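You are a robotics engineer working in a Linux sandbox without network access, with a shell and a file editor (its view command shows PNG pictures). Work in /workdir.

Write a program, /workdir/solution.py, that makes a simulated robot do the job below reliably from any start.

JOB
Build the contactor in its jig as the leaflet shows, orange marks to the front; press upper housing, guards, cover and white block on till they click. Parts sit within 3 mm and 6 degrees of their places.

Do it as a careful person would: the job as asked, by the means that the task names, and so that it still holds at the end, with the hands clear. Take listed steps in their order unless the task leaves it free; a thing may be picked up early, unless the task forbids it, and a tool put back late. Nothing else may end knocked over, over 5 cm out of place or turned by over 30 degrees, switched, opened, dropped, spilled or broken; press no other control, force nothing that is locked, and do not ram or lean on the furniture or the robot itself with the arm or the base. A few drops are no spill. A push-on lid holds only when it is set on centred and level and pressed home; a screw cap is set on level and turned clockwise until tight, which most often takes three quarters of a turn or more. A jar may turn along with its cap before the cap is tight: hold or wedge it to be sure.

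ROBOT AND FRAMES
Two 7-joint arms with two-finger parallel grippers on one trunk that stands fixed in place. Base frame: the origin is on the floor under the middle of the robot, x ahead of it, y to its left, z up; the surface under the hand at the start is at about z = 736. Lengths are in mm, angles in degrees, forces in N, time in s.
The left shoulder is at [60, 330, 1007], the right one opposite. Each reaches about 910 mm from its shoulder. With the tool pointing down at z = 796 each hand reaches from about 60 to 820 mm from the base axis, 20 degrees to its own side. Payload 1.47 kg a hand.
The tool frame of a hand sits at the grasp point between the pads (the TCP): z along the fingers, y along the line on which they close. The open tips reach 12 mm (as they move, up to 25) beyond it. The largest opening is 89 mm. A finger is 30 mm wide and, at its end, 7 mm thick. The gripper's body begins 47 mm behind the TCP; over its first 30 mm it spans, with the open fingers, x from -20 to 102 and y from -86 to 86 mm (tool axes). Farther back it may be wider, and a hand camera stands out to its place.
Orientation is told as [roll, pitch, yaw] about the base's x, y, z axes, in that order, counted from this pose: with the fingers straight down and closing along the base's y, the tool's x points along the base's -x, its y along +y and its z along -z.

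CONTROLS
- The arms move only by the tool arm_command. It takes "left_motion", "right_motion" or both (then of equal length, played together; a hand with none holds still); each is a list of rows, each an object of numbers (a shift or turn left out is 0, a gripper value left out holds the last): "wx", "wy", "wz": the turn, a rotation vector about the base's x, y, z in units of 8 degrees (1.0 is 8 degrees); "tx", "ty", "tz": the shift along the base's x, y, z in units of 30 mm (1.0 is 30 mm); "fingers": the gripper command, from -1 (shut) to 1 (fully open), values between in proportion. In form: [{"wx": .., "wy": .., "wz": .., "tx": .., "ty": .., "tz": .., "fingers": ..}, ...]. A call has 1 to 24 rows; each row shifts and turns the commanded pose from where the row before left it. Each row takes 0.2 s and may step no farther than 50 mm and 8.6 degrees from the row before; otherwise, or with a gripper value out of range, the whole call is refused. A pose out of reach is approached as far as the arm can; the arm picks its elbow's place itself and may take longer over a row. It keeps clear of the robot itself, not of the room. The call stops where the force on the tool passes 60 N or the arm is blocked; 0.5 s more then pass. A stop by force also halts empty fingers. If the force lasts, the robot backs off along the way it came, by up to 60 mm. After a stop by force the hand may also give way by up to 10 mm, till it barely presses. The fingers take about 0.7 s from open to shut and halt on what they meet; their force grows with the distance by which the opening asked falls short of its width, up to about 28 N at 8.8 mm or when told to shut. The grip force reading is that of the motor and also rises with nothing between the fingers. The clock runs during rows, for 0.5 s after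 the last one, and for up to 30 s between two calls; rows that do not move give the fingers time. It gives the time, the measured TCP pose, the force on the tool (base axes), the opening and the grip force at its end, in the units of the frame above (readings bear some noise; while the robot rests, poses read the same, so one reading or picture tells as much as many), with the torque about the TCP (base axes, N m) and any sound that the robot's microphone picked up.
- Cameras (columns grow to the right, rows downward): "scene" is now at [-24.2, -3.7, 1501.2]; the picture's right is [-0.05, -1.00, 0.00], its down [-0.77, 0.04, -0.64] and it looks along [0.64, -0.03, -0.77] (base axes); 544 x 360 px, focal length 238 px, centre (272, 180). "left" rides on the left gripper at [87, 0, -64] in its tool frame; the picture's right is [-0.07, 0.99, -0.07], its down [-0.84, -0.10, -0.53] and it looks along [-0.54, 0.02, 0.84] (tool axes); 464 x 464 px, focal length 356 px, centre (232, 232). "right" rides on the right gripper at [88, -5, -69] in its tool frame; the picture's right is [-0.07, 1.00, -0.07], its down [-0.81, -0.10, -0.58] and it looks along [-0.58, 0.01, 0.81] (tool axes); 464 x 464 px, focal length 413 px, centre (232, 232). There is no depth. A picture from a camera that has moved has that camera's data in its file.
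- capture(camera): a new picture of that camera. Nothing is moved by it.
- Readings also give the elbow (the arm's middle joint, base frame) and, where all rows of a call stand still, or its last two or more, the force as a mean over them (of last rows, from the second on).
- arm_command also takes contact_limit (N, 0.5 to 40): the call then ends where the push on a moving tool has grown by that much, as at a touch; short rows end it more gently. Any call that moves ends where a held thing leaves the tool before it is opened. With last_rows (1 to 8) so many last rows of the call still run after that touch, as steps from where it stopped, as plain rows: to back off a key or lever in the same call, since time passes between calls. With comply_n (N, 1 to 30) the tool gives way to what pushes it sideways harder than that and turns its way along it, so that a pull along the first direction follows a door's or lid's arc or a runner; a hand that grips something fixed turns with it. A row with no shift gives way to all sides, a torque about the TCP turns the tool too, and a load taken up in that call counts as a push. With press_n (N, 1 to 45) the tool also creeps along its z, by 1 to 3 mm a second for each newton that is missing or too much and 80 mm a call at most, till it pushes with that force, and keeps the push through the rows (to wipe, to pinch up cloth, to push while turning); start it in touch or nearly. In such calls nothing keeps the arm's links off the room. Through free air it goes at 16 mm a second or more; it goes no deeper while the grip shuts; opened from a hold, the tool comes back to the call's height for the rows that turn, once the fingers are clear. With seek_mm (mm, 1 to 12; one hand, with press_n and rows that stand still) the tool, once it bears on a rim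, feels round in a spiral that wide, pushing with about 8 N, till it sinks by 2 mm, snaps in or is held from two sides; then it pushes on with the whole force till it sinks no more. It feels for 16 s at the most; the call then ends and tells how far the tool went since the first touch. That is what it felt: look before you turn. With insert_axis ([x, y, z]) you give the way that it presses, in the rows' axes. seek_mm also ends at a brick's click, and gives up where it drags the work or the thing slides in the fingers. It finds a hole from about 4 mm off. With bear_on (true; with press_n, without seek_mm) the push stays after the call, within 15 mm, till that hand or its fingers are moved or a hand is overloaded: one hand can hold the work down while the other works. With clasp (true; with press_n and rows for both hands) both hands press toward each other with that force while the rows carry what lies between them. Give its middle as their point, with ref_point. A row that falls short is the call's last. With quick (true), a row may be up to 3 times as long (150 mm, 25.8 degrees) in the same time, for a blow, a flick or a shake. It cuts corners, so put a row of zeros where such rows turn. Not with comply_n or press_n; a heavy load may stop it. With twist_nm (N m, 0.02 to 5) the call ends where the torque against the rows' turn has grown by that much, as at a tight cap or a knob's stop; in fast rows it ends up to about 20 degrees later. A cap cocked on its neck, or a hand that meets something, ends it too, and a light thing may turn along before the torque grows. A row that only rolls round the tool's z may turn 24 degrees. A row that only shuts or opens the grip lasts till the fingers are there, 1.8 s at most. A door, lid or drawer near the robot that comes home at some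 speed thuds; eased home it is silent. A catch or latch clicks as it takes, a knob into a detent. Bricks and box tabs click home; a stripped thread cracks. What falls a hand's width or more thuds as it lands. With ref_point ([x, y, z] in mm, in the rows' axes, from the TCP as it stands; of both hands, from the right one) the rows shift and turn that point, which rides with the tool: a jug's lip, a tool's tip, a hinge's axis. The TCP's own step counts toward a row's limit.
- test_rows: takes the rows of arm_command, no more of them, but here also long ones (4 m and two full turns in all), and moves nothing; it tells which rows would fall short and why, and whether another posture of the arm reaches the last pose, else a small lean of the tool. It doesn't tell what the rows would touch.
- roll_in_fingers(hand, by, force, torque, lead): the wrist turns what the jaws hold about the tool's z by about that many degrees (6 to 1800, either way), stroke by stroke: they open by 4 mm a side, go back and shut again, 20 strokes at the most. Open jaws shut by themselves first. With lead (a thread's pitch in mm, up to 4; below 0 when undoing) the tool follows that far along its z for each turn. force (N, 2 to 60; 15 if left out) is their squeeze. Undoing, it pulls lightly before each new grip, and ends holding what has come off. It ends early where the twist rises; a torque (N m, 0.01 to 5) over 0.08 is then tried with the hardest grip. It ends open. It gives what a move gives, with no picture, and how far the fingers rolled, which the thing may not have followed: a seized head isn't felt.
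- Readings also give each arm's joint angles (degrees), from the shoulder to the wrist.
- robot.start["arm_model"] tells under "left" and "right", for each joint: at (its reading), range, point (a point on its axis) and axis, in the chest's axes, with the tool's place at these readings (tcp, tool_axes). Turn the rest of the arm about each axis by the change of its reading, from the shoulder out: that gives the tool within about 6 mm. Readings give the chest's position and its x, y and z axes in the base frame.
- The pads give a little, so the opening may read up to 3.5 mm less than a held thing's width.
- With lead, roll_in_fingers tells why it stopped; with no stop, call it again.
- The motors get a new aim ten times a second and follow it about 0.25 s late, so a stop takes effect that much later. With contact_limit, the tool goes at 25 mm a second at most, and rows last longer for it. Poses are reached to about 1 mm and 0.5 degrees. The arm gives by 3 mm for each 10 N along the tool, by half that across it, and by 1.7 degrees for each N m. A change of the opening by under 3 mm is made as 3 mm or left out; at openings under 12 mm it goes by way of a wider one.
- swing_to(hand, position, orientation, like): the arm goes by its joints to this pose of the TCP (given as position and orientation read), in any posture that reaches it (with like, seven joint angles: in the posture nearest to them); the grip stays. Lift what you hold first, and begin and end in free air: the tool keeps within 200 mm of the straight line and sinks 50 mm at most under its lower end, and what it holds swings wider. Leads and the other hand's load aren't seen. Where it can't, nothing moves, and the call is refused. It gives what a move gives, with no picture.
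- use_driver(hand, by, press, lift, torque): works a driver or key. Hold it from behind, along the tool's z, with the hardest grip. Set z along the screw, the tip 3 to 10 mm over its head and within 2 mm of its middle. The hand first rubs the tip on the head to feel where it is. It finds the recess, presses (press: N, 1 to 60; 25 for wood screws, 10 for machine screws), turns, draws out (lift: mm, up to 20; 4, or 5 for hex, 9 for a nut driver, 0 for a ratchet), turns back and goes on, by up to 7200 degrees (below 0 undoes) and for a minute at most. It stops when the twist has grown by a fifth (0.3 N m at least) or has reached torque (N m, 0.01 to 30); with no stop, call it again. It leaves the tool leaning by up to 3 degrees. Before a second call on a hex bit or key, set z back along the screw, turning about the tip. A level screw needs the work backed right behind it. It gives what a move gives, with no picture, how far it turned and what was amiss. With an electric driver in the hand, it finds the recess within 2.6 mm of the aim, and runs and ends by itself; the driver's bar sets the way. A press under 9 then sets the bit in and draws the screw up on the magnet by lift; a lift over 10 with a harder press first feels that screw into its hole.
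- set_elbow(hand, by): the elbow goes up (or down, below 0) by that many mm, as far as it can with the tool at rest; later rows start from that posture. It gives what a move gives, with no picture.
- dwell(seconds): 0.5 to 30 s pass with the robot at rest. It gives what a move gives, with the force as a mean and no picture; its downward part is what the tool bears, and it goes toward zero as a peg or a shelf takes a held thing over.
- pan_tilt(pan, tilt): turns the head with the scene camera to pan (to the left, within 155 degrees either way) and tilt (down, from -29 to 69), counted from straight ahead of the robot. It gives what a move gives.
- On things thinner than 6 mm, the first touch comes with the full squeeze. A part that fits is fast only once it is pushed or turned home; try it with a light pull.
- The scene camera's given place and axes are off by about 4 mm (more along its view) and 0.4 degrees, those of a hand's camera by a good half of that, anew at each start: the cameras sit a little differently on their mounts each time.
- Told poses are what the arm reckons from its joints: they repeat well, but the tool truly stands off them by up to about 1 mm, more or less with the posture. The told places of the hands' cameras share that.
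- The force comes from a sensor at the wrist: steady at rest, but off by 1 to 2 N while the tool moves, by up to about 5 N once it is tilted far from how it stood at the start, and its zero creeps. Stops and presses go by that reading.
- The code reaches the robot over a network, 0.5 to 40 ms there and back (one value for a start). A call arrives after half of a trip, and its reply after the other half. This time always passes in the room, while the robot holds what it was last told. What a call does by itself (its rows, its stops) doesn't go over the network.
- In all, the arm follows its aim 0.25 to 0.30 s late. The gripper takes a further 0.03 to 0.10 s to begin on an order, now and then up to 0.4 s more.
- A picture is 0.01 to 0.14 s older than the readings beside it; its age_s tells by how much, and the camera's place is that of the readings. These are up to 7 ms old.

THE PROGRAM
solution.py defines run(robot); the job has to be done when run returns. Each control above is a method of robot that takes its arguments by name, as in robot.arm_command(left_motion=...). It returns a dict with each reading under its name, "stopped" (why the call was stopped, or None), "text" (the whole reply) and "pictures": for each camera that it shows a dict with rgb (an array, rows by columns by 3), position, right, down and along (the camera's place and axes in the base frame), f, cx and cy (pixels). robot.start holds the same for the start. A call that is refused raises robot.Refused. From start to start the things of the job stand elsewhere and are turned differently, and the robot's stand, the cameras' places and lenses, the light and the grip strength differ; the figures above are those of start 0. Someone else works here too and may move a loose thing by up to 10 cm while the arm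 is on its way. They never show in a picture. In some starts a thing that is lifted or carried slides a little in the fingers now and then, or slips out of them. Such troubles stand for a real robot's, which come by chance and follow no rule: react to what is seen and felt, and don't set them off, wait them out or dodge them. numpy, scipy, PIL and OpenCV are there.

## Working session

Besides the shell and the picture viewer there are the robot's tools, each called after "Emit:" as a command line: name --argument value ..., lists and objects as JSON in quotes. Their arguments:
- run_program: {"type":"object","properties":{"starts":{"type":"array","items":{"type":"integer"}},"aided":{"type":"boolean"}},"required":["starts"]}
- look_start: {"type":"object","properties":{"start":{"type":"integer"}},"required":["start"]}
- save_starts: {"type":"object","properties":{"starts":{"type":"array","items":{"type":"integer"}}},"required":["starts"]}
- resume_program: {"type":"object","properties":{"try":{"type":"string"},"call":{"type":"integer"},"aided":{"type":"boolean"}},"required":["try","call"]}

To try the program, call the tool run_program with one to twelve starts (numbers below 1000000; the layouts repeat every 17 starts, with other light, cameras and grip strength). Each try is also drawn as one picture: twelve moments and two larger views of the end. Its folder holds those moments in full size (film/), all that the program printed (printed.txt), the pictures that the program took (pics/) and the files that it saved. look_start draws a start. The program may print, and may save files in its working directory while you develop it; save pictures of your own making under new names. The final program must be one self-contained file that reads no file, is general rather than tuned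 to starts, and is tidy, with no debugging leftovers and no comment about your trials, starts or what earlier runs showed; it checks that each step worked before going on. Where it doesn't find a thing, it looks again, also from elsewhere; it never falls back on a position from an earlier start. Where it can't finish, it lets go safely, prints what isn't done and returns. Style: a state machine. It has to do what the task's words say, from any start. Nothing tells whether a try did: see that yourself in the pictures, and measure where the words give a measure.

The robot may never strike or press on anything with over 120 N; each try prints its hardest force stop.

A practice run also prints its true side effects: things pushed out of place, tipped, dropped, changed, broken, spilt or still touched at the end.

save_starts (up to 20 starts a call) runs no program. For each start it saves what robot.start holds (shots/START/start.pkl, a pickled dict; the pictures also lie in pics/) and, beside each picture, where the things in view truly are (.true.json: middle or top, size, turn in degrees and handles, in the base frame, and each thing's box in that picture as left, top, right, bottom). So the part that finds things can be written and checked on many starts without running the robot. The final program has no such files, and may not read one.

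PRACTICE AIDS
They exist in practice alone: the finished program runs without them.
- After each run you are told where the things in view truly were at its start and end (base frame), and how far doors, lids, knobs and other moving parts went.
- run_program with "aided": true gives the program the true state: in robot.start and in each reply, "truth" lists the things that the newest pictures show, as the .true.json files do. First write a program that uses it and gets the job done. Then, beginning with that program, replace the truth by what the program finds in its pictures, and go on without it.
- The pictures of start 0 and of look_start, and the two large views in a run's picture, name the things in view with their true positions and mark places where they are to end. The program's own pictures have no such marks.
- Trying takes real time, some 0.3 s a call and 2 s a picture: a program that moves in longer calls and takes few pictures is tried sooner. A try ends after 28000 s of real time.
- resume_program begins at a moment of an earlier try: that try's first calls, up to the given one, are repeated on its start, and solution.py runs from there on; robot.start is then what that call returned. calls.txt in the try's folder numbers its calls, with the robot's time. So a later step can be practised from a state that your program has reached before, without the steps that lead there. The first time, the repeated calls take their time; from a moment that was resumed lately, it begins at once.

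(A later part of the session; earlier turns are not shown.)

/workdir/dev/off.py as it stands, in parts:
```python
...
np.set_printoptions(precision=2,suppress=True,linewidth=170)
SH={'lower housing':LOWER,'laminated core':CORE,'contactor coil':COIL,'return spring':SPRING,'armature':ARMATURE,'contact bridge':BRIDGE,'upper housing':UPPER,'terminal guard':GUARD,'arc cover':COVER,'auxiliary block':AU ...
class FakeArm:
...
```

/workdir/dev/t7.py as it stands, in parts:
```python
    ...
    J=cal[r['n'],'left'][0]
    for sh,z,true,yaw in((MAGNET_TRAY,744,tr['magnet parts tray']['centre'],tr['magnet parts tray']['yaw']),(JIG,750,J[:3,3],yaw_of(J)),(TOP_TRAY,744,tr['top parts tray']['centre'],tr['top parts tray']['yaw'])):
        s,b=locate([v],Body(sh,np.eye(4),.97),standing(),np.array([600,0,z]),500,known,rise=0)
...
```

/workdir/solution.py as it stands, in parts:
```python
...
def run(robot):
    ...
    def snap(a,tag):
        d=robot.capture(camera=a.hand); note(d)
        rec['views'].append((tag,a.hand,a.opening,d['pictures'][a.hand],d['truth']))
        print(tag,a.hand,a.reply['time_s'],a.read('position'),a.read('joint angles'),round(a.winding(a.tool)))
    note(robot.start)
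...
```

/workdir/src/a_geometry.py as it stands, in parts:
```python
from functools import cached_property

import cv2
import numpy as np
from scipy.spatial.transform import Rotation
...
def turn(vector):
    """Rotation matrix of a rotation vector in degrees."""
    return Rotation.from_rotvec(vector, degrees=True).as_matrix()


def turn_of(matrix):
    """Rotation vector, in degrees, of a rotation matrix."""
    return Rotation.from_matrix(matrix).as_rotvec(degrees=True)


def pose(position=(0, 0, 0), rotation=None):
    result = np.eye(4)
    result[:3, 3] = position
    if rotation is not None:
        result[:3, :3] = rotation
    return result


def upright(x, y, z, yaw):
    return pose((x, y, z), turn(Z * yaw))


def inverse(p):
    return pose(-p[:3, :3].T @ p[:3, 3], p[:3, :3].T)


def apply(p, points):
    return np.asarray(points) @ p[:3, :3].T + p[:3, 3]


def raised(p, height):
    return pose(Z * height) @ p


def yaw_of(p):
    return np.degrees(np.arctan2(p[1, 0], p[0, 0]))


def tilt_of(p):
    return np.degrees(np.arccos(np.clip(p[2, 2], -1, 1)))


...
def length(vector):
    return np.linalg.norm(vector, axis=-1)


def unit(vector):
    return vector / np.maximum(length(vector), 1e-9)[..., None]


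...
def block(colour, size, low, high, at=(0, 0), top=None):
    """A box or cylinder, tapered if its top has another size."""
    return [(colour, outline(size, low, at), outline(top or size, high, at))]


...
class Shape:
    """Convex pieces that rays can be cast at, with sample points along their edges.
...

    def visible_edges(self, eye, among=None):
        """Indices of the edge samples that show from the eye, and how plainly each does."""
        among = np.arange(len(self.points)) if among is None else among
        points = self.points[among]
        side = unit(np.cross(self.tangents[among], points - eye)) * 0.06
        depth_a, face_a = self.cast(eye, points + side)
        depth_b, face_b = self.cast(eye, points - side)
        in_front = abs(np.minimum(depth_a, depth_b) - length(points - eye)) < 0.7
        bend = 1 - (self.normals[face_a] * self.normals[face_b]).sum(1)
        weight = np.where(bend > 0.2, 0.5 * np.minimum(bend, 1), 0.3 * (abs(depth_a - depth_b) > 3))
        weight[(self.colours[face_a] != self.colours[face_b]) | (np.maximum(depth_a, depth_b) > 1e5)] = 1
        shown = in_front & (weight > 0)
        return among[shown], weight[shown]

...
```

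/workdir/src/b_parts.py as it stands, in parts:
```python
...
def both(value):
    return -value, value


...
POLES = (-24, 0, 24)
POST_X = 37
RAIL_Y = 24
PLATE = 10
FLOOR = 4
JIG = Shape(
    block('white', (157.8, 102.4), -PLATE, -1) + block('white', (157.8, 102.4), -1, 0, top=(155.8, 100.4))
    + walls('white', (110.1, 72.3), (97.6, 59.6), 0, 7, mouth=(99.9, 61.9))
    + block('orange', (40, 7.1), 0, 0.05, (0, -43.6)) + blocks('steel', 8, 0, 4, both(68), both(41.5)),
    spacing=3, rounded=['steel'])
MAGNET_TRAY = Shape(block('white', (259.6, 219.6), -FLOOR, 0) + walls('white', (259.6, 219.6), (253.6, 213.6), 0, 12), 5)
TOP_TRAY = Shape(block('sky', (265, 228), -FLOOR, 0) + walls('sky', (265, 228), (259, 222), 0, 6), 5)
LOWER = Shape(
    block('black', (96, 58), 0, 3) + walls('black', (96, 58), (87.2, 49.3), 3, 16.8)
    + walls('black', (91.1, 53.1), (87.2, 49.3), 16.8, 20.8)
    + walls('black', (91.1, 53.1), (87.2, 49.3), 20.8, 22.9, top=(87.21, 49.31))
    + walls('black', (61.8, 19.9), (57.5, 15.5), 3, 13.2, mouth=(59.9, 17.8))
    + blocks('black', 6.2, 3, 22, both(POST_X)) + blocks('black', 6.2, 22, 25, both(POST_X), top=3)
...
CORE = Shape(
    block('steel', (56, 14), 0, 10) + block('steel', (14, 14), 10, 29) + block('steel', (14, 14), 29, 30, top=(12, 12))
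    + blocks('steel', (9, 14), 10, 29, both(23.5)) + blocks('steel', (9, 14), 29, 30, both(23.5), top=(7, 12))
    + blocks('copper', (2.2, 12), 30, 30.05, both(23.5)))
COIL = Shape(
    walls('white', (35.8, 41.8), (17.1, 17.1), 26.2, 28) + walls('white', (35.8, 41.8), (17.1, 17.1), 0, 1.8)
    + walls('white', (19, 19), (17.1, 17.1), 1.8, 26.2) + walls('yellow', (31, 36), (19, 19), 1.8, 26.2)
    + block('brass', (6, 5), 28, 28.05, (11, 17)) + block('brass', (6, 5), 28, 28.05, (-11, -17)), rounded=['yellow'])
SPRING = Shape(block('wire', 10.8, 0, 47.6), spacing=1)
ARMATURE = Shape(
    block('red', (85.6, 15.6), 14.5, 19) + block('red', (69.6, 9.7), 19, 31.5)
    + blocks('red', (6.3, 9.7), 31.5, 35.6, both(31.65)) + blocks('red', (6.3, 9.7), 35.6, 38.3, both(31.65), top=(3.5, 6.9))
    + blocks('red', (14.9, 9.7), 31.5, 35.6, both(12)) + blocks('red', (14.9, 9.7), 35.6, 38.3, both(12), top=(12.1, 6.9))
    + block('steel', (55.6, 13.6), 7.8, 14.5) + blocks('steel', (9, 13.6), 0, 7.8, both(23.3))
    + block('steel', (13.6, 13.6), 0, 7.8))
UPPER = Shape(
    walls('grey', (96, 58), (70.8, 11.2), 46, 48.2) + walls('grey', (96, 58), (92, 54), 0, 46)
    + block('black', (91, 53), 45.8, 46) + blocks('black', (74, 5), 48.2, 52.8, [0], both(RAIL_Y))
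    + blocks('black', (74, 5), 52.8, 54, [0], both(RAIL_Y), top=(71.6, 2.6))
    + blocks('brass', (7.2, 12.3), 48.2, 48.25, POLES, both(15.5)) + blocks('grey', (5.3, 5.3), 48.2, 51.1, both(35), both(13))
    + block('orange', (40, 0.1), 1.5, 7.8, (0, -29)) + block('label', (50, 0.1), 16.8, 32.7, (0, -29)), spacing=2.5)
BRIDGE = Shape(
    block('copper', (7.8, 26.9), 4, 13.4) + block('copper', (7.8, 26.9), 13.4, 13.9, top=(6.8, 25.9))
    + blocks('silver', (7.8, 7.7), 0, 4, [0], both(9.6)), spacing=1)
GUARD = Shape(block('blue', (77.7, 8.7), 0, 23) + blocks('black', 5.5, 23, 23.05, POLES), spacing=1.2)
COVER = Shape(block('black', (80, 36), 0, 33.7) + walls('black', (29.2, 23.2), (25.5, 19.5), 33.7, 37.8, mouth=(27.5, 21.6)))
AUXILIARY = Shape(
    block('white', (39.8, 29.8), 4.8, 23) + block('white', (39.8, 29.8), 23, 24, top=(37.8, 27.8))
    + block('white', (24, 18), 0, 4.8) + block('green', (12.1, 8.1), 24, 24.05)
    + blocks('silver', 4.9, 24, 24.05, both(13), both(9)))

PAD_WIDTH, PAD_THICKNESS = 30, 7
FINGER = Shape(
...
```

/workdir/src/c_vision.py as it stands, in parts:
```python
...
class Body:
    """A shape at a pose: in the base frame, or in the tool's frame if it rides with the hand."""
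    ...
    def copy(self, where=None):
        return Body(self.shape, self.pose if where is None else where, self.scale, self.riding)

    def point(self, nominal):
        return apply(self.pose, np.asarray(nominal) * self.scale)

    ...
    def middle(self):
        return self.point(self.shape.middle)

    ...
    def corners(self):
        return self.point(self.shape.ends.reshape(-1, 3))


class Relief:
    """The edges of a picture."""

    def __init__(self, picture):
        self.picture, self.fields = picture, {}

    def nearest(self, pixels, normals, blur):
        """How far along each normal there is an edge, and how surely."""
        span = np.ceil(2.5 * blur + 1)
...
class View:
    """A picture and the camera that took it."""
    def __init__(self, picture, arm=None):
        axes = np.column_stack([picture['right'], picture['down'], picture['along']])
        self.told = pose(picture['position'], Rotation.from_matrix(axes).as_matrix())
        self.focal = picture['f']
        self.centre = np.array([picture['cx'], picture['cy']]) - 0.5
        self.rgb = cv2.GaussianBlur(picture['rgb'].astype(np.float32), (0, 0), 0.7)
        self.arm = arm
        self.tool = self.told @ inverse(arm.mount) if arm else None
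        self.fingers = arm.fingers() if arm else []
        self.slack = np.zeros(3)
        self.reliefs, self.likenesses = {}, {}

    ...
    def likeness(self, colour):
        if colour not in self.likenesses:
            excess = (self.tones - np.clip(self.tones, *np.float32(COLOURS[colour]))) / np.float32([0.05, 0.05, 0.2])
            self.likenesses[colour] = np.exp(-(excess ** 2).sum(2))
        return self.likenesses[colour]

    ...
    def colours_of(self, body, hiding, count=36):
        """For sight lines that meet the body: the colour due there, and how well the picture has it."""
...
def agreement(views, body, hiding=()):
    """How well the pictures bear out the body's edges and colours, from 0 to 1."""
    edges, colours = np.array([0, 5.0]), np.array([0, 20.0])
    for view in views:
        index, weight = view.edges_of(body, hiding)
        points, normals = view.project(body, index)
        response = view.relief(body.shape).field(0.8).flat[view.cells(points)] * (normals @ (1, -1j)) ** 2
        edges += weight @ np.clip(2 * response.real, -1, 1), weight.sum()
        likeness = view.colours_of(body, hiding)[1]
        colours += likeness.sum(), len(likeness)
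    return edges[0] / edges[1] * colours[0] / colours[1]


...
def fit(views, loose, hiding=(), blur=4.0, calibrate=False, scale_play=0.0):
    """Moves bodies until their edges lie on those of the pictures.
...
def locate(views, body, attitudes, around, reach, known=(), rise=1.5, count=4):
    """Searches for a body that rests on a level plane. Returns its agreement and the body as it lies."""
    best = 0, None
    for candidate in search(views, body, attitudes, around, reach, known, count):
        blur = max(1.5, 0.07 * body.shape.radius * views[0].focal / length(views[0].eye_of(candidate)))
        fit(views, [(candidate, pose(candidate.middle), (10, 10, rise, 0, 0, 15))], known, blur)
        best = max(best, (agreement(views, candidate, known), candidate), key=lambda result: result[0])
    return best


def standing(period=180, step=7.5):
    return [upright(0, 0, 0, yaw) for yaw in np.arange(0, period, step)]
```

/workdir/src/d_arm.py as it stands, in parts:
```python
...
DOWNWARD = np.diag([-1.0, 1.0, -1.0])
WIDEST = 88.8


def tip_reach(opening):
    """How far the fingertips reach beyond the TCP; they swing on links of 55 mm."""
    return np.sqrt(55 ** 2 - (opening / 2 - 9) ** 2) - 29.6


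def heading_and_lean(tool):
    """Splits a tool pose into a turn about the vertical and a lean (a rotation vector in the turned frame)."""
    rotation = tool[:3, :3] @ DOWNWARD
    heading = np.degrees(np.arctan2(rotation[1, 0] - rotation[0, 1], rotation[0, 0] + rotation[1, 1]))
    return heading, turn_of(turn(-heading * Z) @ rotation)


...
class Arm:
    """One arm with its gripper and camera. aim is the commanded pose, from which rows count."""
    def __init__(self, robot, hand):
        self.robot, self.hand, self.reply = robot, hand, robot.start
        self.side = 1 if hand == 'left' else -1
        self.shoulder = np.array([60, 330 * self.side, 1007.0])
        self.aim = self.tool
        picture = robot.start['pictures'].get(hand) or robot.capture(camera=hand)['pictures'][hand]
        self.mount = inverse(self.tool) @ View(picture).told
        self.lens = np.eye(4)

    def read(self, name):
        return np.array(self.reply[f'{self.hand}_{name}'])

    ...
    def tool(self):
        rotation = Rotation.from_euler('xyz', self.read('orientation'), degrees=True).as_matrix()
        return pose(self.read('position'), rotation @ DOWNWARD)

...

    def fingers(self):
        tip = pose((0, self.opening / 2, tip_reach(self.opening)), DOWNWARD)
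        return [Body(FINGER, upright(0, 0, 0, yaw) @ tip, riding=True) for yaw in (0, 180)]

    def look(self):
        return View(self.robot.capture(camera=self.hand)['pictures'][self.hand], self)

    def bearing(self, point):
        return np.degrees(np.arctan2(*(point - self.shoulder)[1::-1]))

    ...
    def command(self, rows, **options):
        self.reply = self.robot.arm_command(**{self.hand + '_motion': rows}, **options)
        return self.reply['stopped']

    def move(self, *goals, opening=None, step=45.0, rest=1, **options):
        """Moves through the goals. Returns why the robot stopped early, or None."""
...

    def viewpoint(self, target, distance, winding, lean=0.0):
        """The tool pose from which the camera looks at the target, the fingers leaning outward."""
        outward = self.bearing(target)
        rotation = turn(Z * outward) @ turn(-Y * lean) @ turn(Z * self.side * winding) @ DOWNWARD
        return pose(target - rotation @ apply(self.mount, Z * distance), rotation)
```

```bash
cd /workdir && python - <<'EOF'
s=open('src/a_geometry.py').read()
s=s.replace('''    def visible_edges(''','''    def distance(self, points):
        """About how far each point is outside the shape; below zero inside it."""
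        return np.maximum.reduceat(points @ self.normals.T - self.offsets, self.first, 1).min(1)

    def visible_edges(''')
s=s.replace("from functools import cached_property\n","from functools import cached_property\nfrom itertools import product\nfrom typing import NamedTuple\n")
open('src/a_geometry.py','w').write(s)

s=open('src/b_parts.py').read()
a=s.index("PAD_WIDTH, PAD")
s=s[:a]+'''
class Hold(NamedTuple):
    """Where pads can take a part: closing axis, width, and the corners of the patch that they may press on."""
    axis: np.ndarray
    width: float
    point: tuple
    depth: float


class Part(NamedTuple):
    """period is the turn after which it looks the same; lead how far above its seat it first engages."""
    name: str
    shape: Shape
    holds: list
    period: float
    lead: float
    press_span: float = 0


class Step(NamedTuple):
    """A part, its place in the jig, and the shape that guides it there."""
    part: Part
    place: tuple
    guide: Shape


PARTS = {part.shape: part for part in [
    Part('lower housing', LOWER, [Hold(Y, 58, (0, 0, 16.8), 8)], 360, 7),
    Part('core', CORE, [Hold(Y, 14, (0, 0, 30), 15), Hold(X, 56, (0, 0, 30), 6)], 180, 11),
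    Part('coil', COIL, [Hold(Y, 41.8, (0, 0, 28), 10), Hold(X, 35.8, (0, 0, 28), 6)], 180, 20),
    Part('spring', SPRING, [Hold(Y, 10.8, (0, 0, 47.6), 14)], 30, 22),
    Part('armature', ARMATURE, [Hold(Y, 9.7, (0, 0, 35.6), 13), Hold(X, 69.6, (0, 0, 35.6), 12)], 180, 8),
    Part('upper housing', UPPER, [Hold(Y, 58, (0, 0, 48.2), 22)], 360, 14, 42),
    Part('contact bridge', BRIDGE, [Hold(Y, 26.9, (0, 0, 13.9), 8)], 180, 7),
    Part('guard', GUARD, [Hold(X, 77.7, (0, 0, 23), 14), Hold(Y, 8.7, (0, 0, 23), 9)], 180, 6, 1),
    Part('cover', COVER, [Hold(Y, 36, (0, 0, 33.7), 8), Hold(X, 80, (0, 0, 33.7), 18)], 180, 23, 20),
    Part('white block', AUXILIARY, [Hold(Y, 29.8, (0, 0, 24), 14), Hold(X, 39.8, (0, 0, 24), 14)], 180, 5, 1)]}

STEPS = [Step(PARTS[shape], place, guide) for shape, place, guide in [
    (LOWER, (0, 0, 0), JIG), (CORE, (0, 0, 3), LOWER), (COIL, (0, 0, 13.2), CORE),
    *((SPRING, (x, 0, 3), LOWER) for x in both(POST_X)), (ARMATURE, (0, 0, 36.1), LOWER), (UPPER, (0, 0, 16.8), LOWER),
    *((BRIDGE, (x, 0, 65), ARMATURE) for x in POLES), *((GUARD, (0, y, 65), UPPER) for y in both(RAIL_Y)),
    (COVER, (0, 0, 65), UPPER), (AUXILIARY, (0, 0, 98.7), COVER)]]

FINGER = Shape(
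    block('pad', (30, 6.5), 0, 38, (0, 3.25)) + block('pad', (17, 6), 7.5, 38, (0, 9.5))
    + block('pad', (24, 20), 36, 75, (0, 11), top=(24, 22)), spacing=2.5)
PALM = Shape(block('pad', (44, 172), -77, -47) + block('pad', (40, 40), -85, -47, (84, 0)), spacing=10)
'''
open('src/b_parts.py','w').write(s)

s=open('src/c_vision.py').read()
s=s.replace('''class Relief:''','''    def distance(self, points):
        """How near the nearest of some points comes, if that is under 10 mm."""
        points = apply(inverse(self.pose), points) / self.scale
        near = ((points > self.shape.low - 10) & (points < self.shape.high + 10)).all(1)
        return min(10, self.shape.distance(points[near]).min()) if near.any() else 10


class Relief:''').replace("reshape(-1, 3))\n\n\n    def distance","reshape(-1, 3))\n\n    def distance")
s=s.replace("self.told = pose(picture['position'], Rotation","self.told = pose(np.subtract(picture['position'], arm.offset if arm else 0), Rotation")
s=s.replace('''        best = max(best, (agreement(views, candidate, known), candidate), key=lambda result: result[0])
''','''        if all(other.distance(candidate.middle[None]) > 0 for other in known):
            best = max(best, (agreement(views, candidate, known), candidate), key=lambda result: result[0])
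''')
s+='''

def face_forward(views, body, hiding=()):
    """Turns the body by half a turn if its orange mark shows on the other side. Returns how clear that is."""
    evidence = []
    for where in (body.pose, body.pose @ upright(0, 0, 0, 180)):
        marks = np.concatenate([likeness[due == 'orange'] for due, likeness in
                                (view.colours_of(body.copy(where), hiding, 80) for view in views)])
        evidence.append((marks.sum() / (len(marks) + 5), where))
    body.pose = max(evidence, key=lambda pair: pair[0])[1]
    return abs(evidence[0][0] - evidence[1][0])
'''
open('src/c_vision.py','w').write(s)

s=open('src/d_arm.py').read()
s=s.replace('''def heading_and_lean''','''def fingers_at(opening):
    tip = pose((0, opening / 2, tip_reach(opening)), DOWNWARD)
    return [Body(FINGER, upright(0, 0, 0, yaw) @ tip, riding=True) for yaw in (0, 180)]


def heading_and_lean''')
a=s.index("    def fingers(self)"); b=s.index("    def look(self)")
s=s[:a]+"    def fingers(self):\n        return fingers_at(self.opening)\n\n"+s[b:]
s=s.replace("        self.aim = self.tool\n        picture","        self.offset, self.lens, self.cast = np.zeros(3), np.eye(4), None\n        self.aim = self.tool\n        picture").replace("        self.lens = np.eye(4)\n","")
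s=s.replace("pose(self.read('position'), rotation @ DOWNWARD)","pose(self.read('position') - self.offset, rotation @ DOWNWARD)")
s=s.replace("        return self.reply['stopped']\n","        LOG.call(self, rows, options)  #dev\n        return self.reply['stopped']\n")
a=s.index("    def viewpoint")
s=s[:a]+'''    def settle(self, goal):
        """Takes out what the joints leave over of a move."""
        for _ in range(3):
            miss = goal @ inverse(self.tool)
            if length((goal - self.tool)[:2, 3]) < 0.35:
                break
            self.move(pose((goal - self.tool)[:3, 3] * 0.8) @ self.aim)

    def feel(self, shift, limit, step=1.5):
        """Shifts the tool slowly until it meets something. Returns why it stopped early, or None."""
        return self.move(pose(shift) @ self.aim, step=step, rest=0, contact_limit=limit)

    def set_opening(self, opening):
        return self.move(opening=opening, rest=2)

    def spare_reach(self, tool):
        shoulder = apply(inverse(tool), self.shoulder)
        return ARM_LENGTH - np.hypot(shoulder[2] + WRIST_BACK, length(shoulder[:2]) - WRIST_ASIDE)

    def strain(self, tool):
        """A cost that grows as the arm nears full stretch or the wrist its stop."""
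        spare, unwound = self.spare_reach(tool), 180 - abs(self.winding(tool) - 180)
        return (max(0, 16 - spare) / 5) ** 2 + (max(0, 55 - unwound) / 20) ** 2 + 50 * (spare < 2) + 50 * (unwound < 12)

    def eased(self, tool, pivot=None):
        """The pose, with the fingers leaned outward about a point as far as it takes to reach it."""
        pivot = tool[:3, 3] if pivot is None else pivot
        axis = np.cross(unit((pivot - self.shoulder) * (1, 1, 0)), Z)
        leaned = [pose(pivot, turn(axis * lean)) @ pose(-pivot) @ tool for lean in range(40)]
        return next((p for p in leaned if self.spare_reach(p) > 15), leaned[-1])

    def viewpoint(self, target, distance, heading):
        """The tool pose from which the camera looks at the target, with the heading kept off the wrist's stop."""
        winding = np.clip(self.side * (heading - self.bearing(target)) % 360, 25, 335)
        rotation = turn(Z * (self.bearing(target) + self.side * winding)) @ DOWNWARD
        return self.eased(pose(target - rotation @ apply(self.mount, Z * distance), rotation), target)

    def heading(self, point, winding):
        return self.bearing(point) + self.side * winding

    @property
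    def parking(self):
        return pose((330, 520 * self.side, 1020), turn(Z * 90 * self.side) @ DOWNWARD)
'''
s=s.replace("WIDEST = 88.8\n","WIDEST = 88.8\nARM_LENGTH, WRIST_BACK, WRIST_ASIDE = 648.9, 247, 76\n")
open('src/d_arm.py','w').write(s)
EOF
cat > src/e_plan.py <<'EOF'


# ---------------------------------------------------------------- choosing a grip

class Grip(NamedTuple):
    """The tool's pose in the part's frame, and the width between the pads."""
    cost: float
    pose: np.ndarray
    width: float


class Plan(NamedTuple):
    cost: float
    arm: Arm
    grip: Grip
    source: np.ndarray
    opening: float
    target: np.ndarray


def grips_on(part, scale):
    """All ways to take a part, the best first."""
    grips = []
    for (rank, hold), flip, lean, share, aside in product(
            enumerate(part.holds), (1, -1), range(-30, 31, 5), (1, 0.8, 0.6), (0, -5, 5, -10, 10)):
        along = turn(hold.axis * lean) @ -Z
        across = np.cross(flip * hold.axis, along)
        width = hold.width * scale
        tips = (hold.point - Z * hold.depth * share) * scale + across * aside
        cost = 2 * rank + abs(lean) / 10 + 6 * (1 - share) + abs(aside) / 5
        grips.append(Grip(cost, pose(tips - along * tip_reach(width), np.column_stack([across, flip * hold.axis, along])), width))
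    return sorted(grips, key=lambda grip: grip.cost)


def crowding(tool, openings, things):
    """A cost that grows as the hand comes near things, there or on its way down."""
    hand = np.vstack([PALM.points, *(finger.point(FINGER.points) for w in openings for finger in fingers_at(w))])
    hand = apply(tool, hand)
    room = min(thing.distance(hand) for thing in things)
    return max(0, 3.5 - room) ** 2 / 2 + 30 * (room < 0.3)


def same_poses(part, where):
    return [where @ upright(0, 0, 0, yaw) for yaw in range(0, 360, part.period)]


def plan_transfer(arms, body, target, things, lift):
    """The cheapest way for one of the arms to take the body and set it at the target."""
    part, best = PARTS[body.shape], None
    for grip, arm in product(grips_on(part, body.scale), arms):
        base = grip.cost + length(body.middle - arm.shoulder) / 50
        if best and base >= best.cost:
            continue

        def strains(where, height):
            return [(arm.strain(p @ grip.pose) + arm.strain(raised(p @ grip.pose, height)), p) for p in same_poses(part, where)]

        sources, targets = strains(body.pose, 30), strains(target, lift)
        if best and base + min(c for c, _ in sources) + min(c for c, _ in targets) >= best.cost:
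            continue
        taking, source, opening = min(
            ((cost + (14 - gap) / 6 + crowding(p @ grip.pose, (grip.width, min(grip.width + gap, WIDEST)), things), p, grip.width + gap)
             for (cost, p), gap in product(sources, (14, 8))), key=lambda option: option[0])
        setting, goal = min(((cost + crowding(p @ grip.pose, (grip.width, grip.width + 5), things), p) for cost, p in targets),
                            key=lambda option: option[0])
        own = body.copy(np.eye(4)).distance(apply(grip.pose, np.vstack([f.point(FINGER.points) for f in fingers_at(grip.width + 3)])))
        cost = base + taking + setting + 30 * (own < 1)
        if not best or cost < best.cost:
            best = Plan(cost, arm, grip, source, opening, goal)
    return best
EOF
cat > src/f_job.py <<'EOF'


# ---------------------------------------------------------------- the job

class Stuck(Exception):
    """The job cannot go on."""


class Job:
    """The state machine. Each state is a method that returns the next state."""

    def __init__(self, robot):
        self.robot = robot
        self.arms = [Arm(robot, 'left'), Arm(robot, 'right')]
        self.arm = None
        self.scale = 0.97
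        self.jig, self.trays, self.loose, self.built = None, [], [], []
        self.body = self.held = self.plan = None

    @property
    def step(self):
        return STEPS[len(self.built)]

    @property
    def things(self):
        return [self.jig, *self.trays, *self.loose, *self.built]

    def others(self, body):
        return [thing for thing in self.things if thing is not body]

    @property
    def floor(self):
        return self.jig.pose[2, 3] + (FLOOR - PLATE) * self.scale

    @property
    def guide(self):
        return next(body for body in [self.jig, *self.built] if body.shape is self.step.guide)

    @property
    def seat(self):
        x, y, _ = self.guide.point((*self.step.place[:2], self.guide.shape.high[2]))
        return upright(x, y, self.jig.point(self.step.place)[2], yaw_of(self.guide.pose))

    @property
    def lift(self):
        """How far above its seat the part is clear of the whole assembly."""
        return max(body.corners[:, 2].max() for body in [self.jig, *self.built]) + 10 - self.seat[2, 3]

    def use(self, arm):
        if self.arm not in (None, arm):
            self.travel(self.arm.parking)
        self.arm = arm

    def travel(self, goal, **options):
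        """Moves the working hand to the goal, over whatever stands on the way."""
        arm = self.arm
        line = np.linspace(arm.aim[:2, 3], goal[:2, 3], 40)
        tops = [thing.corners[:, 2].max() for thing in self.things
                if length(line - thing.middle[:2]).min() < thing.shape.radius + 65]
        load = np.vstack([body.corners for body in fingers_at(20) + fingers_at(70) + [self.held] * bool(self.held)])
        rises = [max(tops, default=self.floor) + 9 - apply(end, load)[:, 2].min() for end in (arm.aim, goal)]
        vias = [arm.eased(raised(end, rise)) for end, rise in zip((arm.aim, goal), rises) if rise > 0]
        return arm.move(*vias, goal, **options)

    def look_at(self, point, distance, heading, opening=WIDEST):
        self.travel(self.arm.viewpoint(point, distance, heading), opening=opening, rest=2)
        return self.arm.look()

    def look_over_bench(self):
        for arm in self.arms:
            arm.move(arm.parking)
        self.robot.pan_tilt(pan=0, tilt=50)
        view = View(self.robot.capture(camera='scene')['pictures']['scene'])
        found = []
        for shape in (MAGNET_TRAY, JIG, TOP_TRAY):
            around = np.array([600, 0, 740 - shape.low[2]])
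            score, body = locate([view], Body(shape, np.eye(4), self.scale), standing(), around, 500, found, rise=0)
            found.append(body)
        self.jig = found.pop(1)
        self.trays = found
        return self.calibrate

    def calibrate(self):
        first = self.arm is None
        tray = self.trays[first]
        self.use(min(self.arms, key=lambda arm: (arm.cast is not None, length(tray.middle - arm.shoulder))))
        arm, jig, views, places = self.arm, self.jig.copy(), [], []
        for distance, winding in ((330, 40), (220, 150), (220, 270)):
            views.append(self.look_at(jig.middle, distance, arm.heading(jig.middle, winding)))
            score, jig = locate(views[-1:], jig, [pose(rotation=jig.pose[:3, :3])], jig.pose[:3, 3], 45, rise=20, count=2)
            places.append(jig.pose[:3, 3])
        for view, place in zip(views, places):
            view.slack = places[-1] - place
        arm.cast = np.median([view.cast for view in views], 0)
        clear = face_forward(views, jig)
        fit(views, [(jig, jig.pose, (20, 20, 20, 0, 0, 10))], blur=3, calibrate=True, scale_play=0.04)
        heading = arm.heading(jig.middle, 270)
        heading += wrap(yaw_of(jig.pose) - heading, 180)
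        self.travel(arm.eased(pose(jig.point(Z * 12) + Z * tip_reach(18), turn(Z * heading) @ DOWNWARD), jig.middle), opening=18)
        arm.feel(-Z * 24, 3, step=1.05)
        height = min(apply(arm.tool, finger.corners)[:, 2].min() for finger in arm.fingers())
        LOG('touch', arm.hand, height - jig.pose[2, 3], 'mark', clear)  #dev
        arm.lens = inverse(arm.mount) @ pose(-Z * (height - jig.pose[2, 3])) @ arm.mount @ arm.lens
        jig.pose = raised(jig.pose, height - jig.pose[2, 3])
        fit(views, [(jig, jig.pose, (5, 5, 0, 0, 0, 5))], blur=1.5, calibrate=True, scale_play=0.02)
        LOG('jig', jig.pose[:3, 3], yaw_of(jig.pose), jig.scale * 100, agreement(views, jig), arm.lens[:3, 3])  #dev
        if first:
            self.jig, self.scale = jig, jig.scale
        else:
            arm.offset = (jig.pose - self.jig.pose)[:3, 3]
            arm.aim = pose(-arm.offset) @ arm.aim
            self.jig.scale = self.scale = (self.scale + jig.scale) / 2
        return self.survey

    def survey(self):
        first = not self.loose
        tray, arm = self.trays[first], self.arm
        tray.pose[2, 3], tray.scale = self.floor, self.scale
        views = [self.look_at(tray.point(Z * 15), 330, arm.heading(tray.middle, winding)) for winding in (290, 170, 50)]
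        fit(views, [(tray, tray.pose, (20, 20, 0, 0, 0, 5))], blur=12)
        found = []
        for part in sorted((step.part for step in (STEPS[6:] if first else STEPS[:6])), key=lambda part: -part.shape.radius):
            score, body = locate(views, Body(part.shape, np.eye(4), self.scale), standing(180 if part.period > 90 else 1),
                                 tray.pose[:3, 3], 170, found, rise=0.7)
            clear = face_forward(views, body, found) if part.period == 360 else 0
            LOG.body('survey %.2f %.2f' % (score, clear), body)  #dev
            found.append(body)
        fit(views, [(tray, tray.pose, (20, 20, 0, 0, 0, 5))], found, blur=4)
        LOG.keep('survey', views, [tray, *found])  #dev
        self.loose += found
        return self.calibrate if first else self.choose

    def choose(self):
        if len(self.built) == len(STEPS):
            return self.finish
        LOG('=====', len(self.built), self.step.part.name)  #dev
        options = [(plan_transfer(self.arms, body, self.seat, self.others(body), self.lift), body)
                   for body in self.loose if body.shape is self.step.part.shape]
        self.plan, self.body = min(options, key=lambda option: option[0].cost)
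        self.use(self.plan.arm)
        return self.approach

    def approach(self):
        arm, body = self.arm, self.body
        winding = arm.winding(self.plan.source @ self.plan.grip.pose)
        aside = min((w for w in (winding - 90, winding + 90) if 25 < w < 335), key=lambda w: abs(w - arm.winding(arm.aim)))
        views = [self.look_at(body.middle, 205, arm.heading(body.middle, w)) for w in (aside, winding)]
        fit(views, [(body, pose(body.middle), (4, 4, 0.7, 0, 0, 4))], self.things)
        LOG.body('close %.2f %.2f' % tuple(agreement([view], body, self.things) for view in views), body)  #dev
        LOG.keep('close', views, [body], self.things)  #dev
        self.plan = plan_transfer([arm], body, self.seat, self.others(body), self.lift)
        LOG('plan %.1f grip %.1f' % (self.plan.cost, self.plan.grip.cost), self.plan.grip.width, self.plan.opening, self.plan.grip.pose[:3, 2:].T.ravel())  #dev
        return self.grasp

    def grasp(self):
        arm, plan, body = self.arm, self.plan, self.body
        tool = plan.source @ plan.grip.pose
        height = body.corners[:, 2].max() + 5 - min(apply(tool, f.corners)[:, 2].min() for f in fingers_at(plan.grip.width))
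        arm.move(arm.eased(raised(tool, max(height, arm.aim[2, 3] - tool[2, 3] - 20))), opening=plan.opening)
        arm.move(raised(tool, height), step=5, contact_limit=5)
        arm.settle(raised(tool, height))
        arm.feel(-Z * height, 5, step=2.5)
        before = arm.tool
        arm.set_opening(plan.grip.width - 12)
        LOG('grip', arm.opening - plan.grip.width, (inverse(tool) @ before)[:3, 3])  #dev
        self.loose.remove(body)
        where = inverse(before) @ plan.source
        where[1, 3] = inverse(plan.grip.pose)[1, 3]
        self.held = Body(body.shape, where, self.scale, riding=True)
        arm.move(raised(arm.aim, 25), step=10, rest=0)
        return self.carry

    def carry(self):
        if self.travel(raised(self.plan.target @ inverse(self.held.pose), self.lift), step=30, rest=2):
            raise Stuck('lost')
        return self.align

    def align(self):
        arm, held, guide = self.arm, self.held, self.guide
        view = arm.look()
        old, old_guide = held.pose, guide.pose  #dev
        fit([view], [(held, pose(Z * 15), (3, 0.5, 0.4, 1, 4, 1)), (guide, guide.pose, (2, 2, 0.3, 0, 0, 2))], self.built, blur=6)
        LOG('align %.2f %.2f' % (agreement([view], held), agreement([view], guide, [held, *self.built])), (held.pose - old)[:3, 3], turn_of((held.pose @ inverse(old))[:3, :3]), 'guide', (inverse(old_guide) @ guide.pose)[:3, 3])  #dev
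        LOG.body('held', held.copy(arm.tool @ held.pose))  #dev
        LOG.keep('align', [view], [held, guide], self.built)  #dev
        return self.insert

    def insert(self):
        arm, held, part = self.arm, self.held, self.step.part
        now = arm.tool @ held.pose
        seat = self.seat @ upright(0, 0, 0, yaw_of(now) - yaw_of(self.seat) - wrap(yaw_of(now) - yaw_of(self.seat), part.period))
        tool = seat @ inverse(held.pose)
        arm.move(raised(tool, self.lift), raised(tool, part.lead + 3), step=4, contact_limit=5)
        arm.settle(raised(tool, part.lead + 3))
        stopped = arm.feel(-Z * (part.lead + 5), 6, step=1.2)
        LOG('insert', bool(stopped), (inverse(seat) @ arm.tool @ held.pose)[:3, 3])  #dev
        if part.press_span:
            arm.move(rest=6, press_n=20)
            LOG('pressed', (inverse(seat) @ arm.tool @ held.pose)[:3, 3])  #dev
        self.body = Body(part.shape, seat, self.scale)
        arm.set_opening(self.plan.grip.width + 5)
        self.held = None
        arm.move(raised(arm.aim, 30), step=10)
        return self.press if part.press_span else self.inspect

    def press(self):
        arm, body, part = self.arm, self.body, self.step.part
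        heading = heading_and_lean(arm.aim)[0]
        heading += wrap(yaw_of(body.pose) - heading, 180)
        top = body.point(Z * body.shape.high[2])
        tool = arm.eased(pose(top + Z * tip_reach(part.press_span), turn(Z * heading) @ DOWNWARD), top)
        arm.move(raised(tool, 15), opening=part.press_span, rest=3)
        arm.feel(-Z * 25, 4)
        LOG('top', (arm.tool - tool)[:3, 3])  #dev
        arm.move(rest=6, press_n=45)
        LOG('top pressed', (arm.tool - tool)[:3, 3])  #dev
        arm.aim = arm.tool
        arm.move(raised(tool, 8))
        arm.feel(-Z * 25, 4)
        LOG('top after', (arm.tool - tool)[:3, 3])  #dev
        arm.move(raised(tool, 20))
        return self.inspect

    def inspect(self):
        arm, body = self.arm, self.body
        seat = body.pose
        self.built.append(body)
        winding = arm.winding(arm.aim)
        views = [self.look_at(body.middle, 205, arm.heading(body.middle, w)) for w in (winding, winding + np.copysign(90, 180 - winding))]
        fit(views, [(body, pose(body.middle), (3, 3, 3, 3, 3, 3))], self.things)
        LOG('inspect %.2f' % agreement(views, body, self.things), (inverse(seat) @ body.pose)[:3, 3], turn_of((inverse(seat) @ body.pose)[:3, :3]))  #dev
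        LOG.body('built', body)  #dev
        LOG.keep('inspect', views, [body], self.things)  #dev
        return self.choose

    def finish(self):
        self.use(None)


def run(robot):
    robot = LOG.wrap(robot)  #dev
    job = Job(robot)
    LOG.job = job  #dev
    state = job.look_over_bench
    while state:
        state = state()
EOF
cat > dev/log.py <<'EOF'


import pickle, time, traceback
np.set_printoptions(precision=1, suppress=True, linewidth=170)
NAMES = {LOWER: 'lower housing', CORE: 'laminated core', COIL: 'contactor coil', SPRING: 'return spring', ARMATURE: 'armature',
         BRIDGE: 'contact bridge', UPPER: 'upper housing', GUARD: 'terminal guard', COVER: 'arc cover', AUXILIARY: 'auxiliary block',
         JIG: 'jig', MAGNET_TRAY: 'magnet parts tray', TOP_TRAY: 'top parts tray'}
class Log:
    def __init__(s): s.f = None; s.truth = []; s.n = 0; s.k = 0; s.pics = {}
    def __call__(s, *a):
        s.f.write(' '.join('%.2f' % x if isinstance(x, (float, np.floating)) else str(x) for x in a) + '\n'); s.f.flush()
    def wrap(s, robot):
        s.f = open('log.txt', 'w'); s.keys = set(robot.start) | {'truth', 'left_mean force', 'right_mean force'}
        class R:
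            def __getattr__(r, name):
                x = getattr(robot, name)
                if name in ('start', 'Refused'): return x
                def f(**k):
                    d = x(**k); s.n += 1
                    if name == 'capture':
                        s.truth = (s.truth + [d.get('truth', [])])[-3:]
                        for p in d['pictures'].values(): p['call'] = s.n; p['truth'] = d.get('truth', [])
                    return d
                return f
        return R()
    def call(s, arm, rows, options):
        d = arm.reply
        s('    #%d t%.0f' % (s.n, d['time_s']), arm.hand[0], len(rows), *options.items(), arm.read('position'), 'F', arm.read('force'), 'w', arm.opening, 'j', arm.read('joint angles').round().astype(int),
          (d['stopped'] or '')[:150].replace('the commanded pose now lies on the row', ''), *['%s: %s' % (k, d[k]) for k in d if k not in s.keys])
    def body(s, tag, b):
        T = [t for L in s.truth[-1:] for t in L if t['name'] == NAMES[b.shape]]
        if not T: return s(tag, NAMES[b.shape], b.middle, yaw_of(b.pose), 'tilt', tilt_of(b.pose))
        t = min(T, key=lambda t: length(b.middle - t['centre']))
        s(tag, NAMES[b.shape], t['centre'], 'err', b.middle - t['centre'], wrap(yaw_of(b.pose) - t['yaw'], PARTS[b.shape].period), 'tilt', tilt_of(b.pose), t['tilt'])
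    def keep(s, tag, views, bodies, hiding=()):
        B = lambda L: [(NAMES[b.shape], b.pose.copy(), b.scale, b.riding) for b in L]
        s.k += 1
        pickle.dump(dict(tag=tag, step=len(s.job.built), views=[(v.source, v.arm.mount, v.arm.lens, v.arm.cast, v.arm.offset, v.opening) for v in views],
                         bodies=B(bodies), hiding=B([b for b in hiding if b not in bodies])), open('k%03d_%s.pkl' % (s.k, tag), 'wb'))
LOG = Log()
_view_init = View.__init__
def _init(v, picture, arm=None):
    _view_init(v, picture, arm); v.source = picture; v.opening = arm.opening if arm else None
View.__init__ = _init
_run = run
def run(robot):
    try: _run(robot)
    except Exception: LOG(traceback.format_exc()); print(traceback.format_exc()[-600:])
    LOG('cpu', time.process_time())
EOF
cat > build.sh <<'EOF'
#!/bin/bash
cd /workdir
if [ "$1" = final ]; then cat src/[a-z]_*.py | grep -v '#dev$' > solution.py; else cat src/[a-z]_*.py dev/log.py "$@" > solution.py; fi
python -m py_compile solution.py && wc -l solution.py; rm -rf __pycache__
EOF
chmod +x build.sh; ./build.sh; df -h /workdir | tail -1
cat > dev/t11.py <<'EOF'
exec(open('/workdir/dev/off.py').read())
LAY=pickle.load(open('dev/layouts.pkl','rb'))
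def mk(h):
    a=Arm.__new__(Arm); a.hand=h; a.side=1 if h=='left' else -1; a.shoulder=np.array([60,330*a.side,1007.]); return a
def one(n):
    J,s,T,fl=LAY[n]; j=Job.__new__(Job); j.arms=[mk('left'),mk('right')]; j.scale=s; j.jig=Body(JIG,J,s); j.built=[]
    j.trays=[Body(MAGNET_TRAY if 'mag' in t['name'] else TOP_TRAY,upright(*t['centre'][:2],fl,t['yaw']),s) for t in T if 'parts tray' in t['name']]
    j.loose=[Body(SH[t['name']],upright(*t['centre'][:2],fl,t['yaw']),s) for t in T if t['name'] in SH]
    o=[]; t0=time.time()
    for st in STEPS:
        op=[(plan_transfer(j.arms,b,j.seat,j.others(b),j.lift),b) for b in j.loose if b.shape is st.part.shape]
        if op:
            p,b=min(op,key=lambda x:x[0].cost); j.loose.remove(b); g=p.grip.pose
            o.append('%s%s%.0f/%.0f/%.0f'%(p.arm.hand[0],'X' if abs(g[0,1])>.5 else 'y',180-tilt_of(g),p.grip.cost,p.cost-p.grip.cost-length(b.middle-p.arm.shoulder)/50))
        else: o.append('-')
        j.built.append(Body(st.part.shape,j.seat,s))
    return '%2d '%n+' '.join(x.ljust(9) for x in o)+' %.0fs'%(time.time()-t0)
from multiprocessing import Pool
print(*Pool(2).map(one,sorted(LAY)),sep='\n')
EOF
python dev/t11.py
```

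```text
1118 solution.py
/dev/vda        252G  2.0G   80G   3% /
 0 ly0/1/0   ly0/0/0   ly0/0/0   ly0/0/0   ly0/0/0   ly0/0/0   ry0/0/0   ry0/1/1   ry0/2/0   ry0/3/3   rX0/0/0   rX0/0/0   ry0/0/0   ry0/0/0   15s
 1 ly0/1/0   ly0/0/0   ly0/0/0   ly0/0/0   ly0/0/0   ly0/0/0   ry10/1/0  ly0/2/0   ry5/3/1   ry0/1/2   rX0/0/0   rX10/1/0  rX5/2/0   ry10/1/0  14s
 2 ry0/3/2   rX0/2/1   ry0/0/0   ry0/0/0   ry0/0/0   ry0/0/0   ly20/2/0  ry0/2/0   ry0/2/0   ry0/2/0   rX0/0/0   rX0/0/0   ry0/0/0   ry0/0/0   20s
 3 ry0/1/0   ry0/0/0   rX0/2/1   ry0/0/0   ry0/0/0   ry0/0/0   ly0/0/0   ly0/1/1   ly0/2/0   ly10/5/0  lX0/0/0   lX5/2/0   ly0/0/0   ly0/0/0   13s
 4 ly0/1/0   ly0/0/0   ly0/0/0   ly0/0/0   ly0/0/0   ly0/0/0   ry0/0/0   ry0/2/0   ry0/1/1   ry0/2/0   rX0/0/0   rX0/0/0   ry0/0/0   ry0/0/0   6s
 5 ry0/1/0   ry0/0/0   ry0/0/0   ry0/0/0   ry0/0/0   ry5/0/0   ly0/0/0   ly0/2/0   ly0/2/0   ly0/2/0   lX0/0/0   lX0/0/0   ly0/0/0   ly5/0/0   5s
 6 ry0/2/0   ry0/0/0   ry0/0/0   ry0/0/0   ry0/0/0   ry0/0/0   ly0/0/0   ly0/1/1   ly0/1/2   ly0/1/1   lX0/0/0   lX0/0/0   ly0/0/0   ly0/0/0   10s
 7 ry15/5/1  ry15/3/0  ry20/2/0  ry10/2/0  ry5/0/1   rX5/2/0   ly0/0/0   ly0/2/0   ly0/1/1   ly0/2/0   lX0/0/0   lX5/0/0   ly0/0/0   ly5/0/0   9s
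 8 ry0/1/0   ry0/0/3   ry0/0/0   ry0/0/0   ry0/0/0   ry0/0/0   ly0/0/0   ly0/2/0   ly0/2/0   ly0/2/0   lX0/0/0   lX0/0/0   ly0/0/0   ly0/0/0   9s
 9 ry0/1/0   ry0/0/0   ry0/0/0   ry0/0/0   ry0/0/0   ry0/0/0   ly0/0/0   ly0/2/0   ly0/2/0   ly0/2/2   lX0/0/0   lX0/0/0   ly0/0/0   ly5/0/0   9s
10 ly0/1/0   ly0/0/0   lX0/2/1   ly0/0/0   ly0/0/0   ly0/0/0   ry0/0/0   ry0/2/0   ry0/2/0   ry0/2/0   rX0/0/0   rX0/0/0   ry0/0/0   ry0/0/0   7s
11 ry0/1/0   ry0/0/0   ry0/0/0   ry0/0/0   ry0/0/0   ry0/0/0   ly0/0/0   ly0/2/0   ly0/2/0   ly0/2/0   lX0/0/0   lX0/0/0   ly0/0/0   ly5/0/0   5s
12 ry0/1/0   ry0/0/0   ry0/0/0   ry0/0/0   ry0/0/0   ry0/0/0   ly0/0/0   ly0/2/0   ly0/1/2   ly0/1/1   lX0/0/0   lX0/0/0   ly0/0/0   ly0/0/0   8s
13 ry10/3/1  rX5/2/1   ry20/2/0  -         -         rX5/2/0   ly0/0/0   ly0/2/0   ly0/1/1   ly5/3/2   lX0/0/0   lX5/0/0   ly0/0/2   ly5/0/0   8s
14 ly0/1/0   ly0/0/0   lX0/2/1   ly0/0/0   ly0/0/0   ly0/0/0   ry0/0/0   ry0/2/0   ry0/2/0   ry0/3/0   rX0/0/0   rX0/1/0   ry0/0/0   ry0/0/0   9s
15 ry0/1/0   ry0/0/0   ry0/0/0   ry0/0/0   ry0/0/0   ry0/0/0   ly5/0/0   ly0/2/0   ly5/4/0   ly10/5/1  lX0/0/0   lX10/1/0  lX5/2/0   ly5/0/1   11s
16 ry0/1/0   ry0/0/0   rX0/2/1   ry0/0/0   ry0/0/0   ry0/0/0   ly0/0/0   ly0/2/0   ly0/1/1   ly0/2/1   lX0/0/0   lX0/0/0   ly0/0/0   ly0/0/0   9s
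```

Emit:
run_program --starts '[0,5]' --aided true

```text
start 0: the program ran to its end; ended at 711 s after 396 calls; force stops 0; side effects: none; picture: runs/009_start0/film.png
truly, at the start (base frame, mm): lower housing middle [660.0, 318.0, 752.0], turned 77.0 degrees; laminated core middle [559.0, 378.0, 754.0], turned 132.0 degrees; contactor coil middle [574.0, 312.0, 753.0], turned -26.0 degrees; return spring middle [531.0, 275.0, 763.0], turned -123.0 degrees; return spring middle [545.0, 233.0, 763.0], turned -85.0 degrees; armature middle [675.0, 203.0, 758.0], turned -68.0 degrees; contact bridge middle [523.0, -205.0, 746.0], turned 86.0 degrees; contact bridge middle [541.0, -247.0, 746.0], turned 39.0 degrees; contact bridge middle [559.0, -300.0, 746.0], turned -117.0 degrees; upper housing middle [667.0, -189.0, 766.0], turned 109.0 degrees; terminal guard middle [604.0, -370.0, 750.0], turned 153.0 degrees; terminal guard middle [644.0, -321.0, 750.0], turned -2.0 degrees; arc cover middle [700.0, -285.0, 758.0], turned 161.0 degrees; auxiliary block middle [572.0, -223.0, 751.0], turned 123.0 degrees; top parts tray middle [631.0, -259.0, 740.0], turned -63.0 degrees; magnet parts tray middle [615.0, 286.0, 743.0], turned -101.0 degrees
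truly, at the end (base frame, mm): lower housing middle [638.0, 13.0, 757.0], turned -81.0 degrees; laminated core middle [638.0, 12.0, 764.0], turned 99.0 degrees; contactor coil middle [638.0, 12.0, 773.0], turned -81.0 degrees; return spring middle [632.0, 48.0, 773.0], turned 83.0 degrees; return spring middle [644.0, -23.0, 773.0], turned -46.0 degrees; armature middle [639.0, 13.0, 801.0], turned -81.0 degrees; contact bridge middle [635.0, 35.0, 816.0], turned 100.0 degrees; upper housing middle [638.0, 13.0, 788.0], turned -81.0 degrees; terminal guard middle [615.0, 9.0, 820.0], turned -81.0 degrees; arc cover middle [638.0, 13.0, 827.0], turned -81.0 degrees; auxiliary block middle [638.0, 13.0, 854.0], turned -81.0 degrees

start 5: the program ran to its end; ended at 715 s after 398 calls; force stops 0; side effects: none; picture: runs/009_start5/film.png
truly, at the start (base frame, mm): lower housing middle [540.0, -313.0, 759.0], turned 95.0 degrees; laminated core middle [632.0, -367.0, 761.0], turned 101.0 degrees; contactor coil middle [616.0, -290.0, 760.0], turned -151.0 degrees; armature middle [540.0, -212.0, 765.0], turned 143.0 degrees; contact bridge middle [538.0, 356.0, 754.0], turned -94.0 degrees; contact bridge middle [560.0, 303.0, 754.0], turned 49.0 degrees; contact bridge middle [552.0, 256.0, 754.0], turned 133.0 degrees; upper housing middle [689.0, 278.0, 773.0], turned 80.0 degrees; terminal guard middle [530.0, 185.0, 758.0], turned -44.0 degrees; terminal guard middle [599.0, 181.0, 758.0], turned 107.0 degrees; arc cover middle [671.0, 168.0, 765.0], turned 160.0 degrees; auxiliary block middle [619.0, 318.0, 759.0], turned 54.0 degrees; top parts tray middle [612.0, 256.0, 748.0], turned -100.0 degrees
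truly, at the end (base frame, mm): lower housing middle [625.0, -46.0, 764.0], turned -96.0 degrees; return spring middle [638.0, -150.0, 748.0], turned -72.0 degrees; upper housing middle [625.0, -46.0, 794.0], turned -96.0 degrees; terminal guard middle [602.0, -44.0, 824.0], turned 85.0 degrees; terminal guard middle [647.0, -48.0, 824.0], turned 85.0 degrees; arc cover middle [625.0, -46.0, 831.0], turned -96.0 degrees; auxiliary block middle [625.0, -46.0, 857.0], turned -95.0 degrees; magnet parts tray middle [586.0, -282.0, 751.0], turned 88.0 degrees
```

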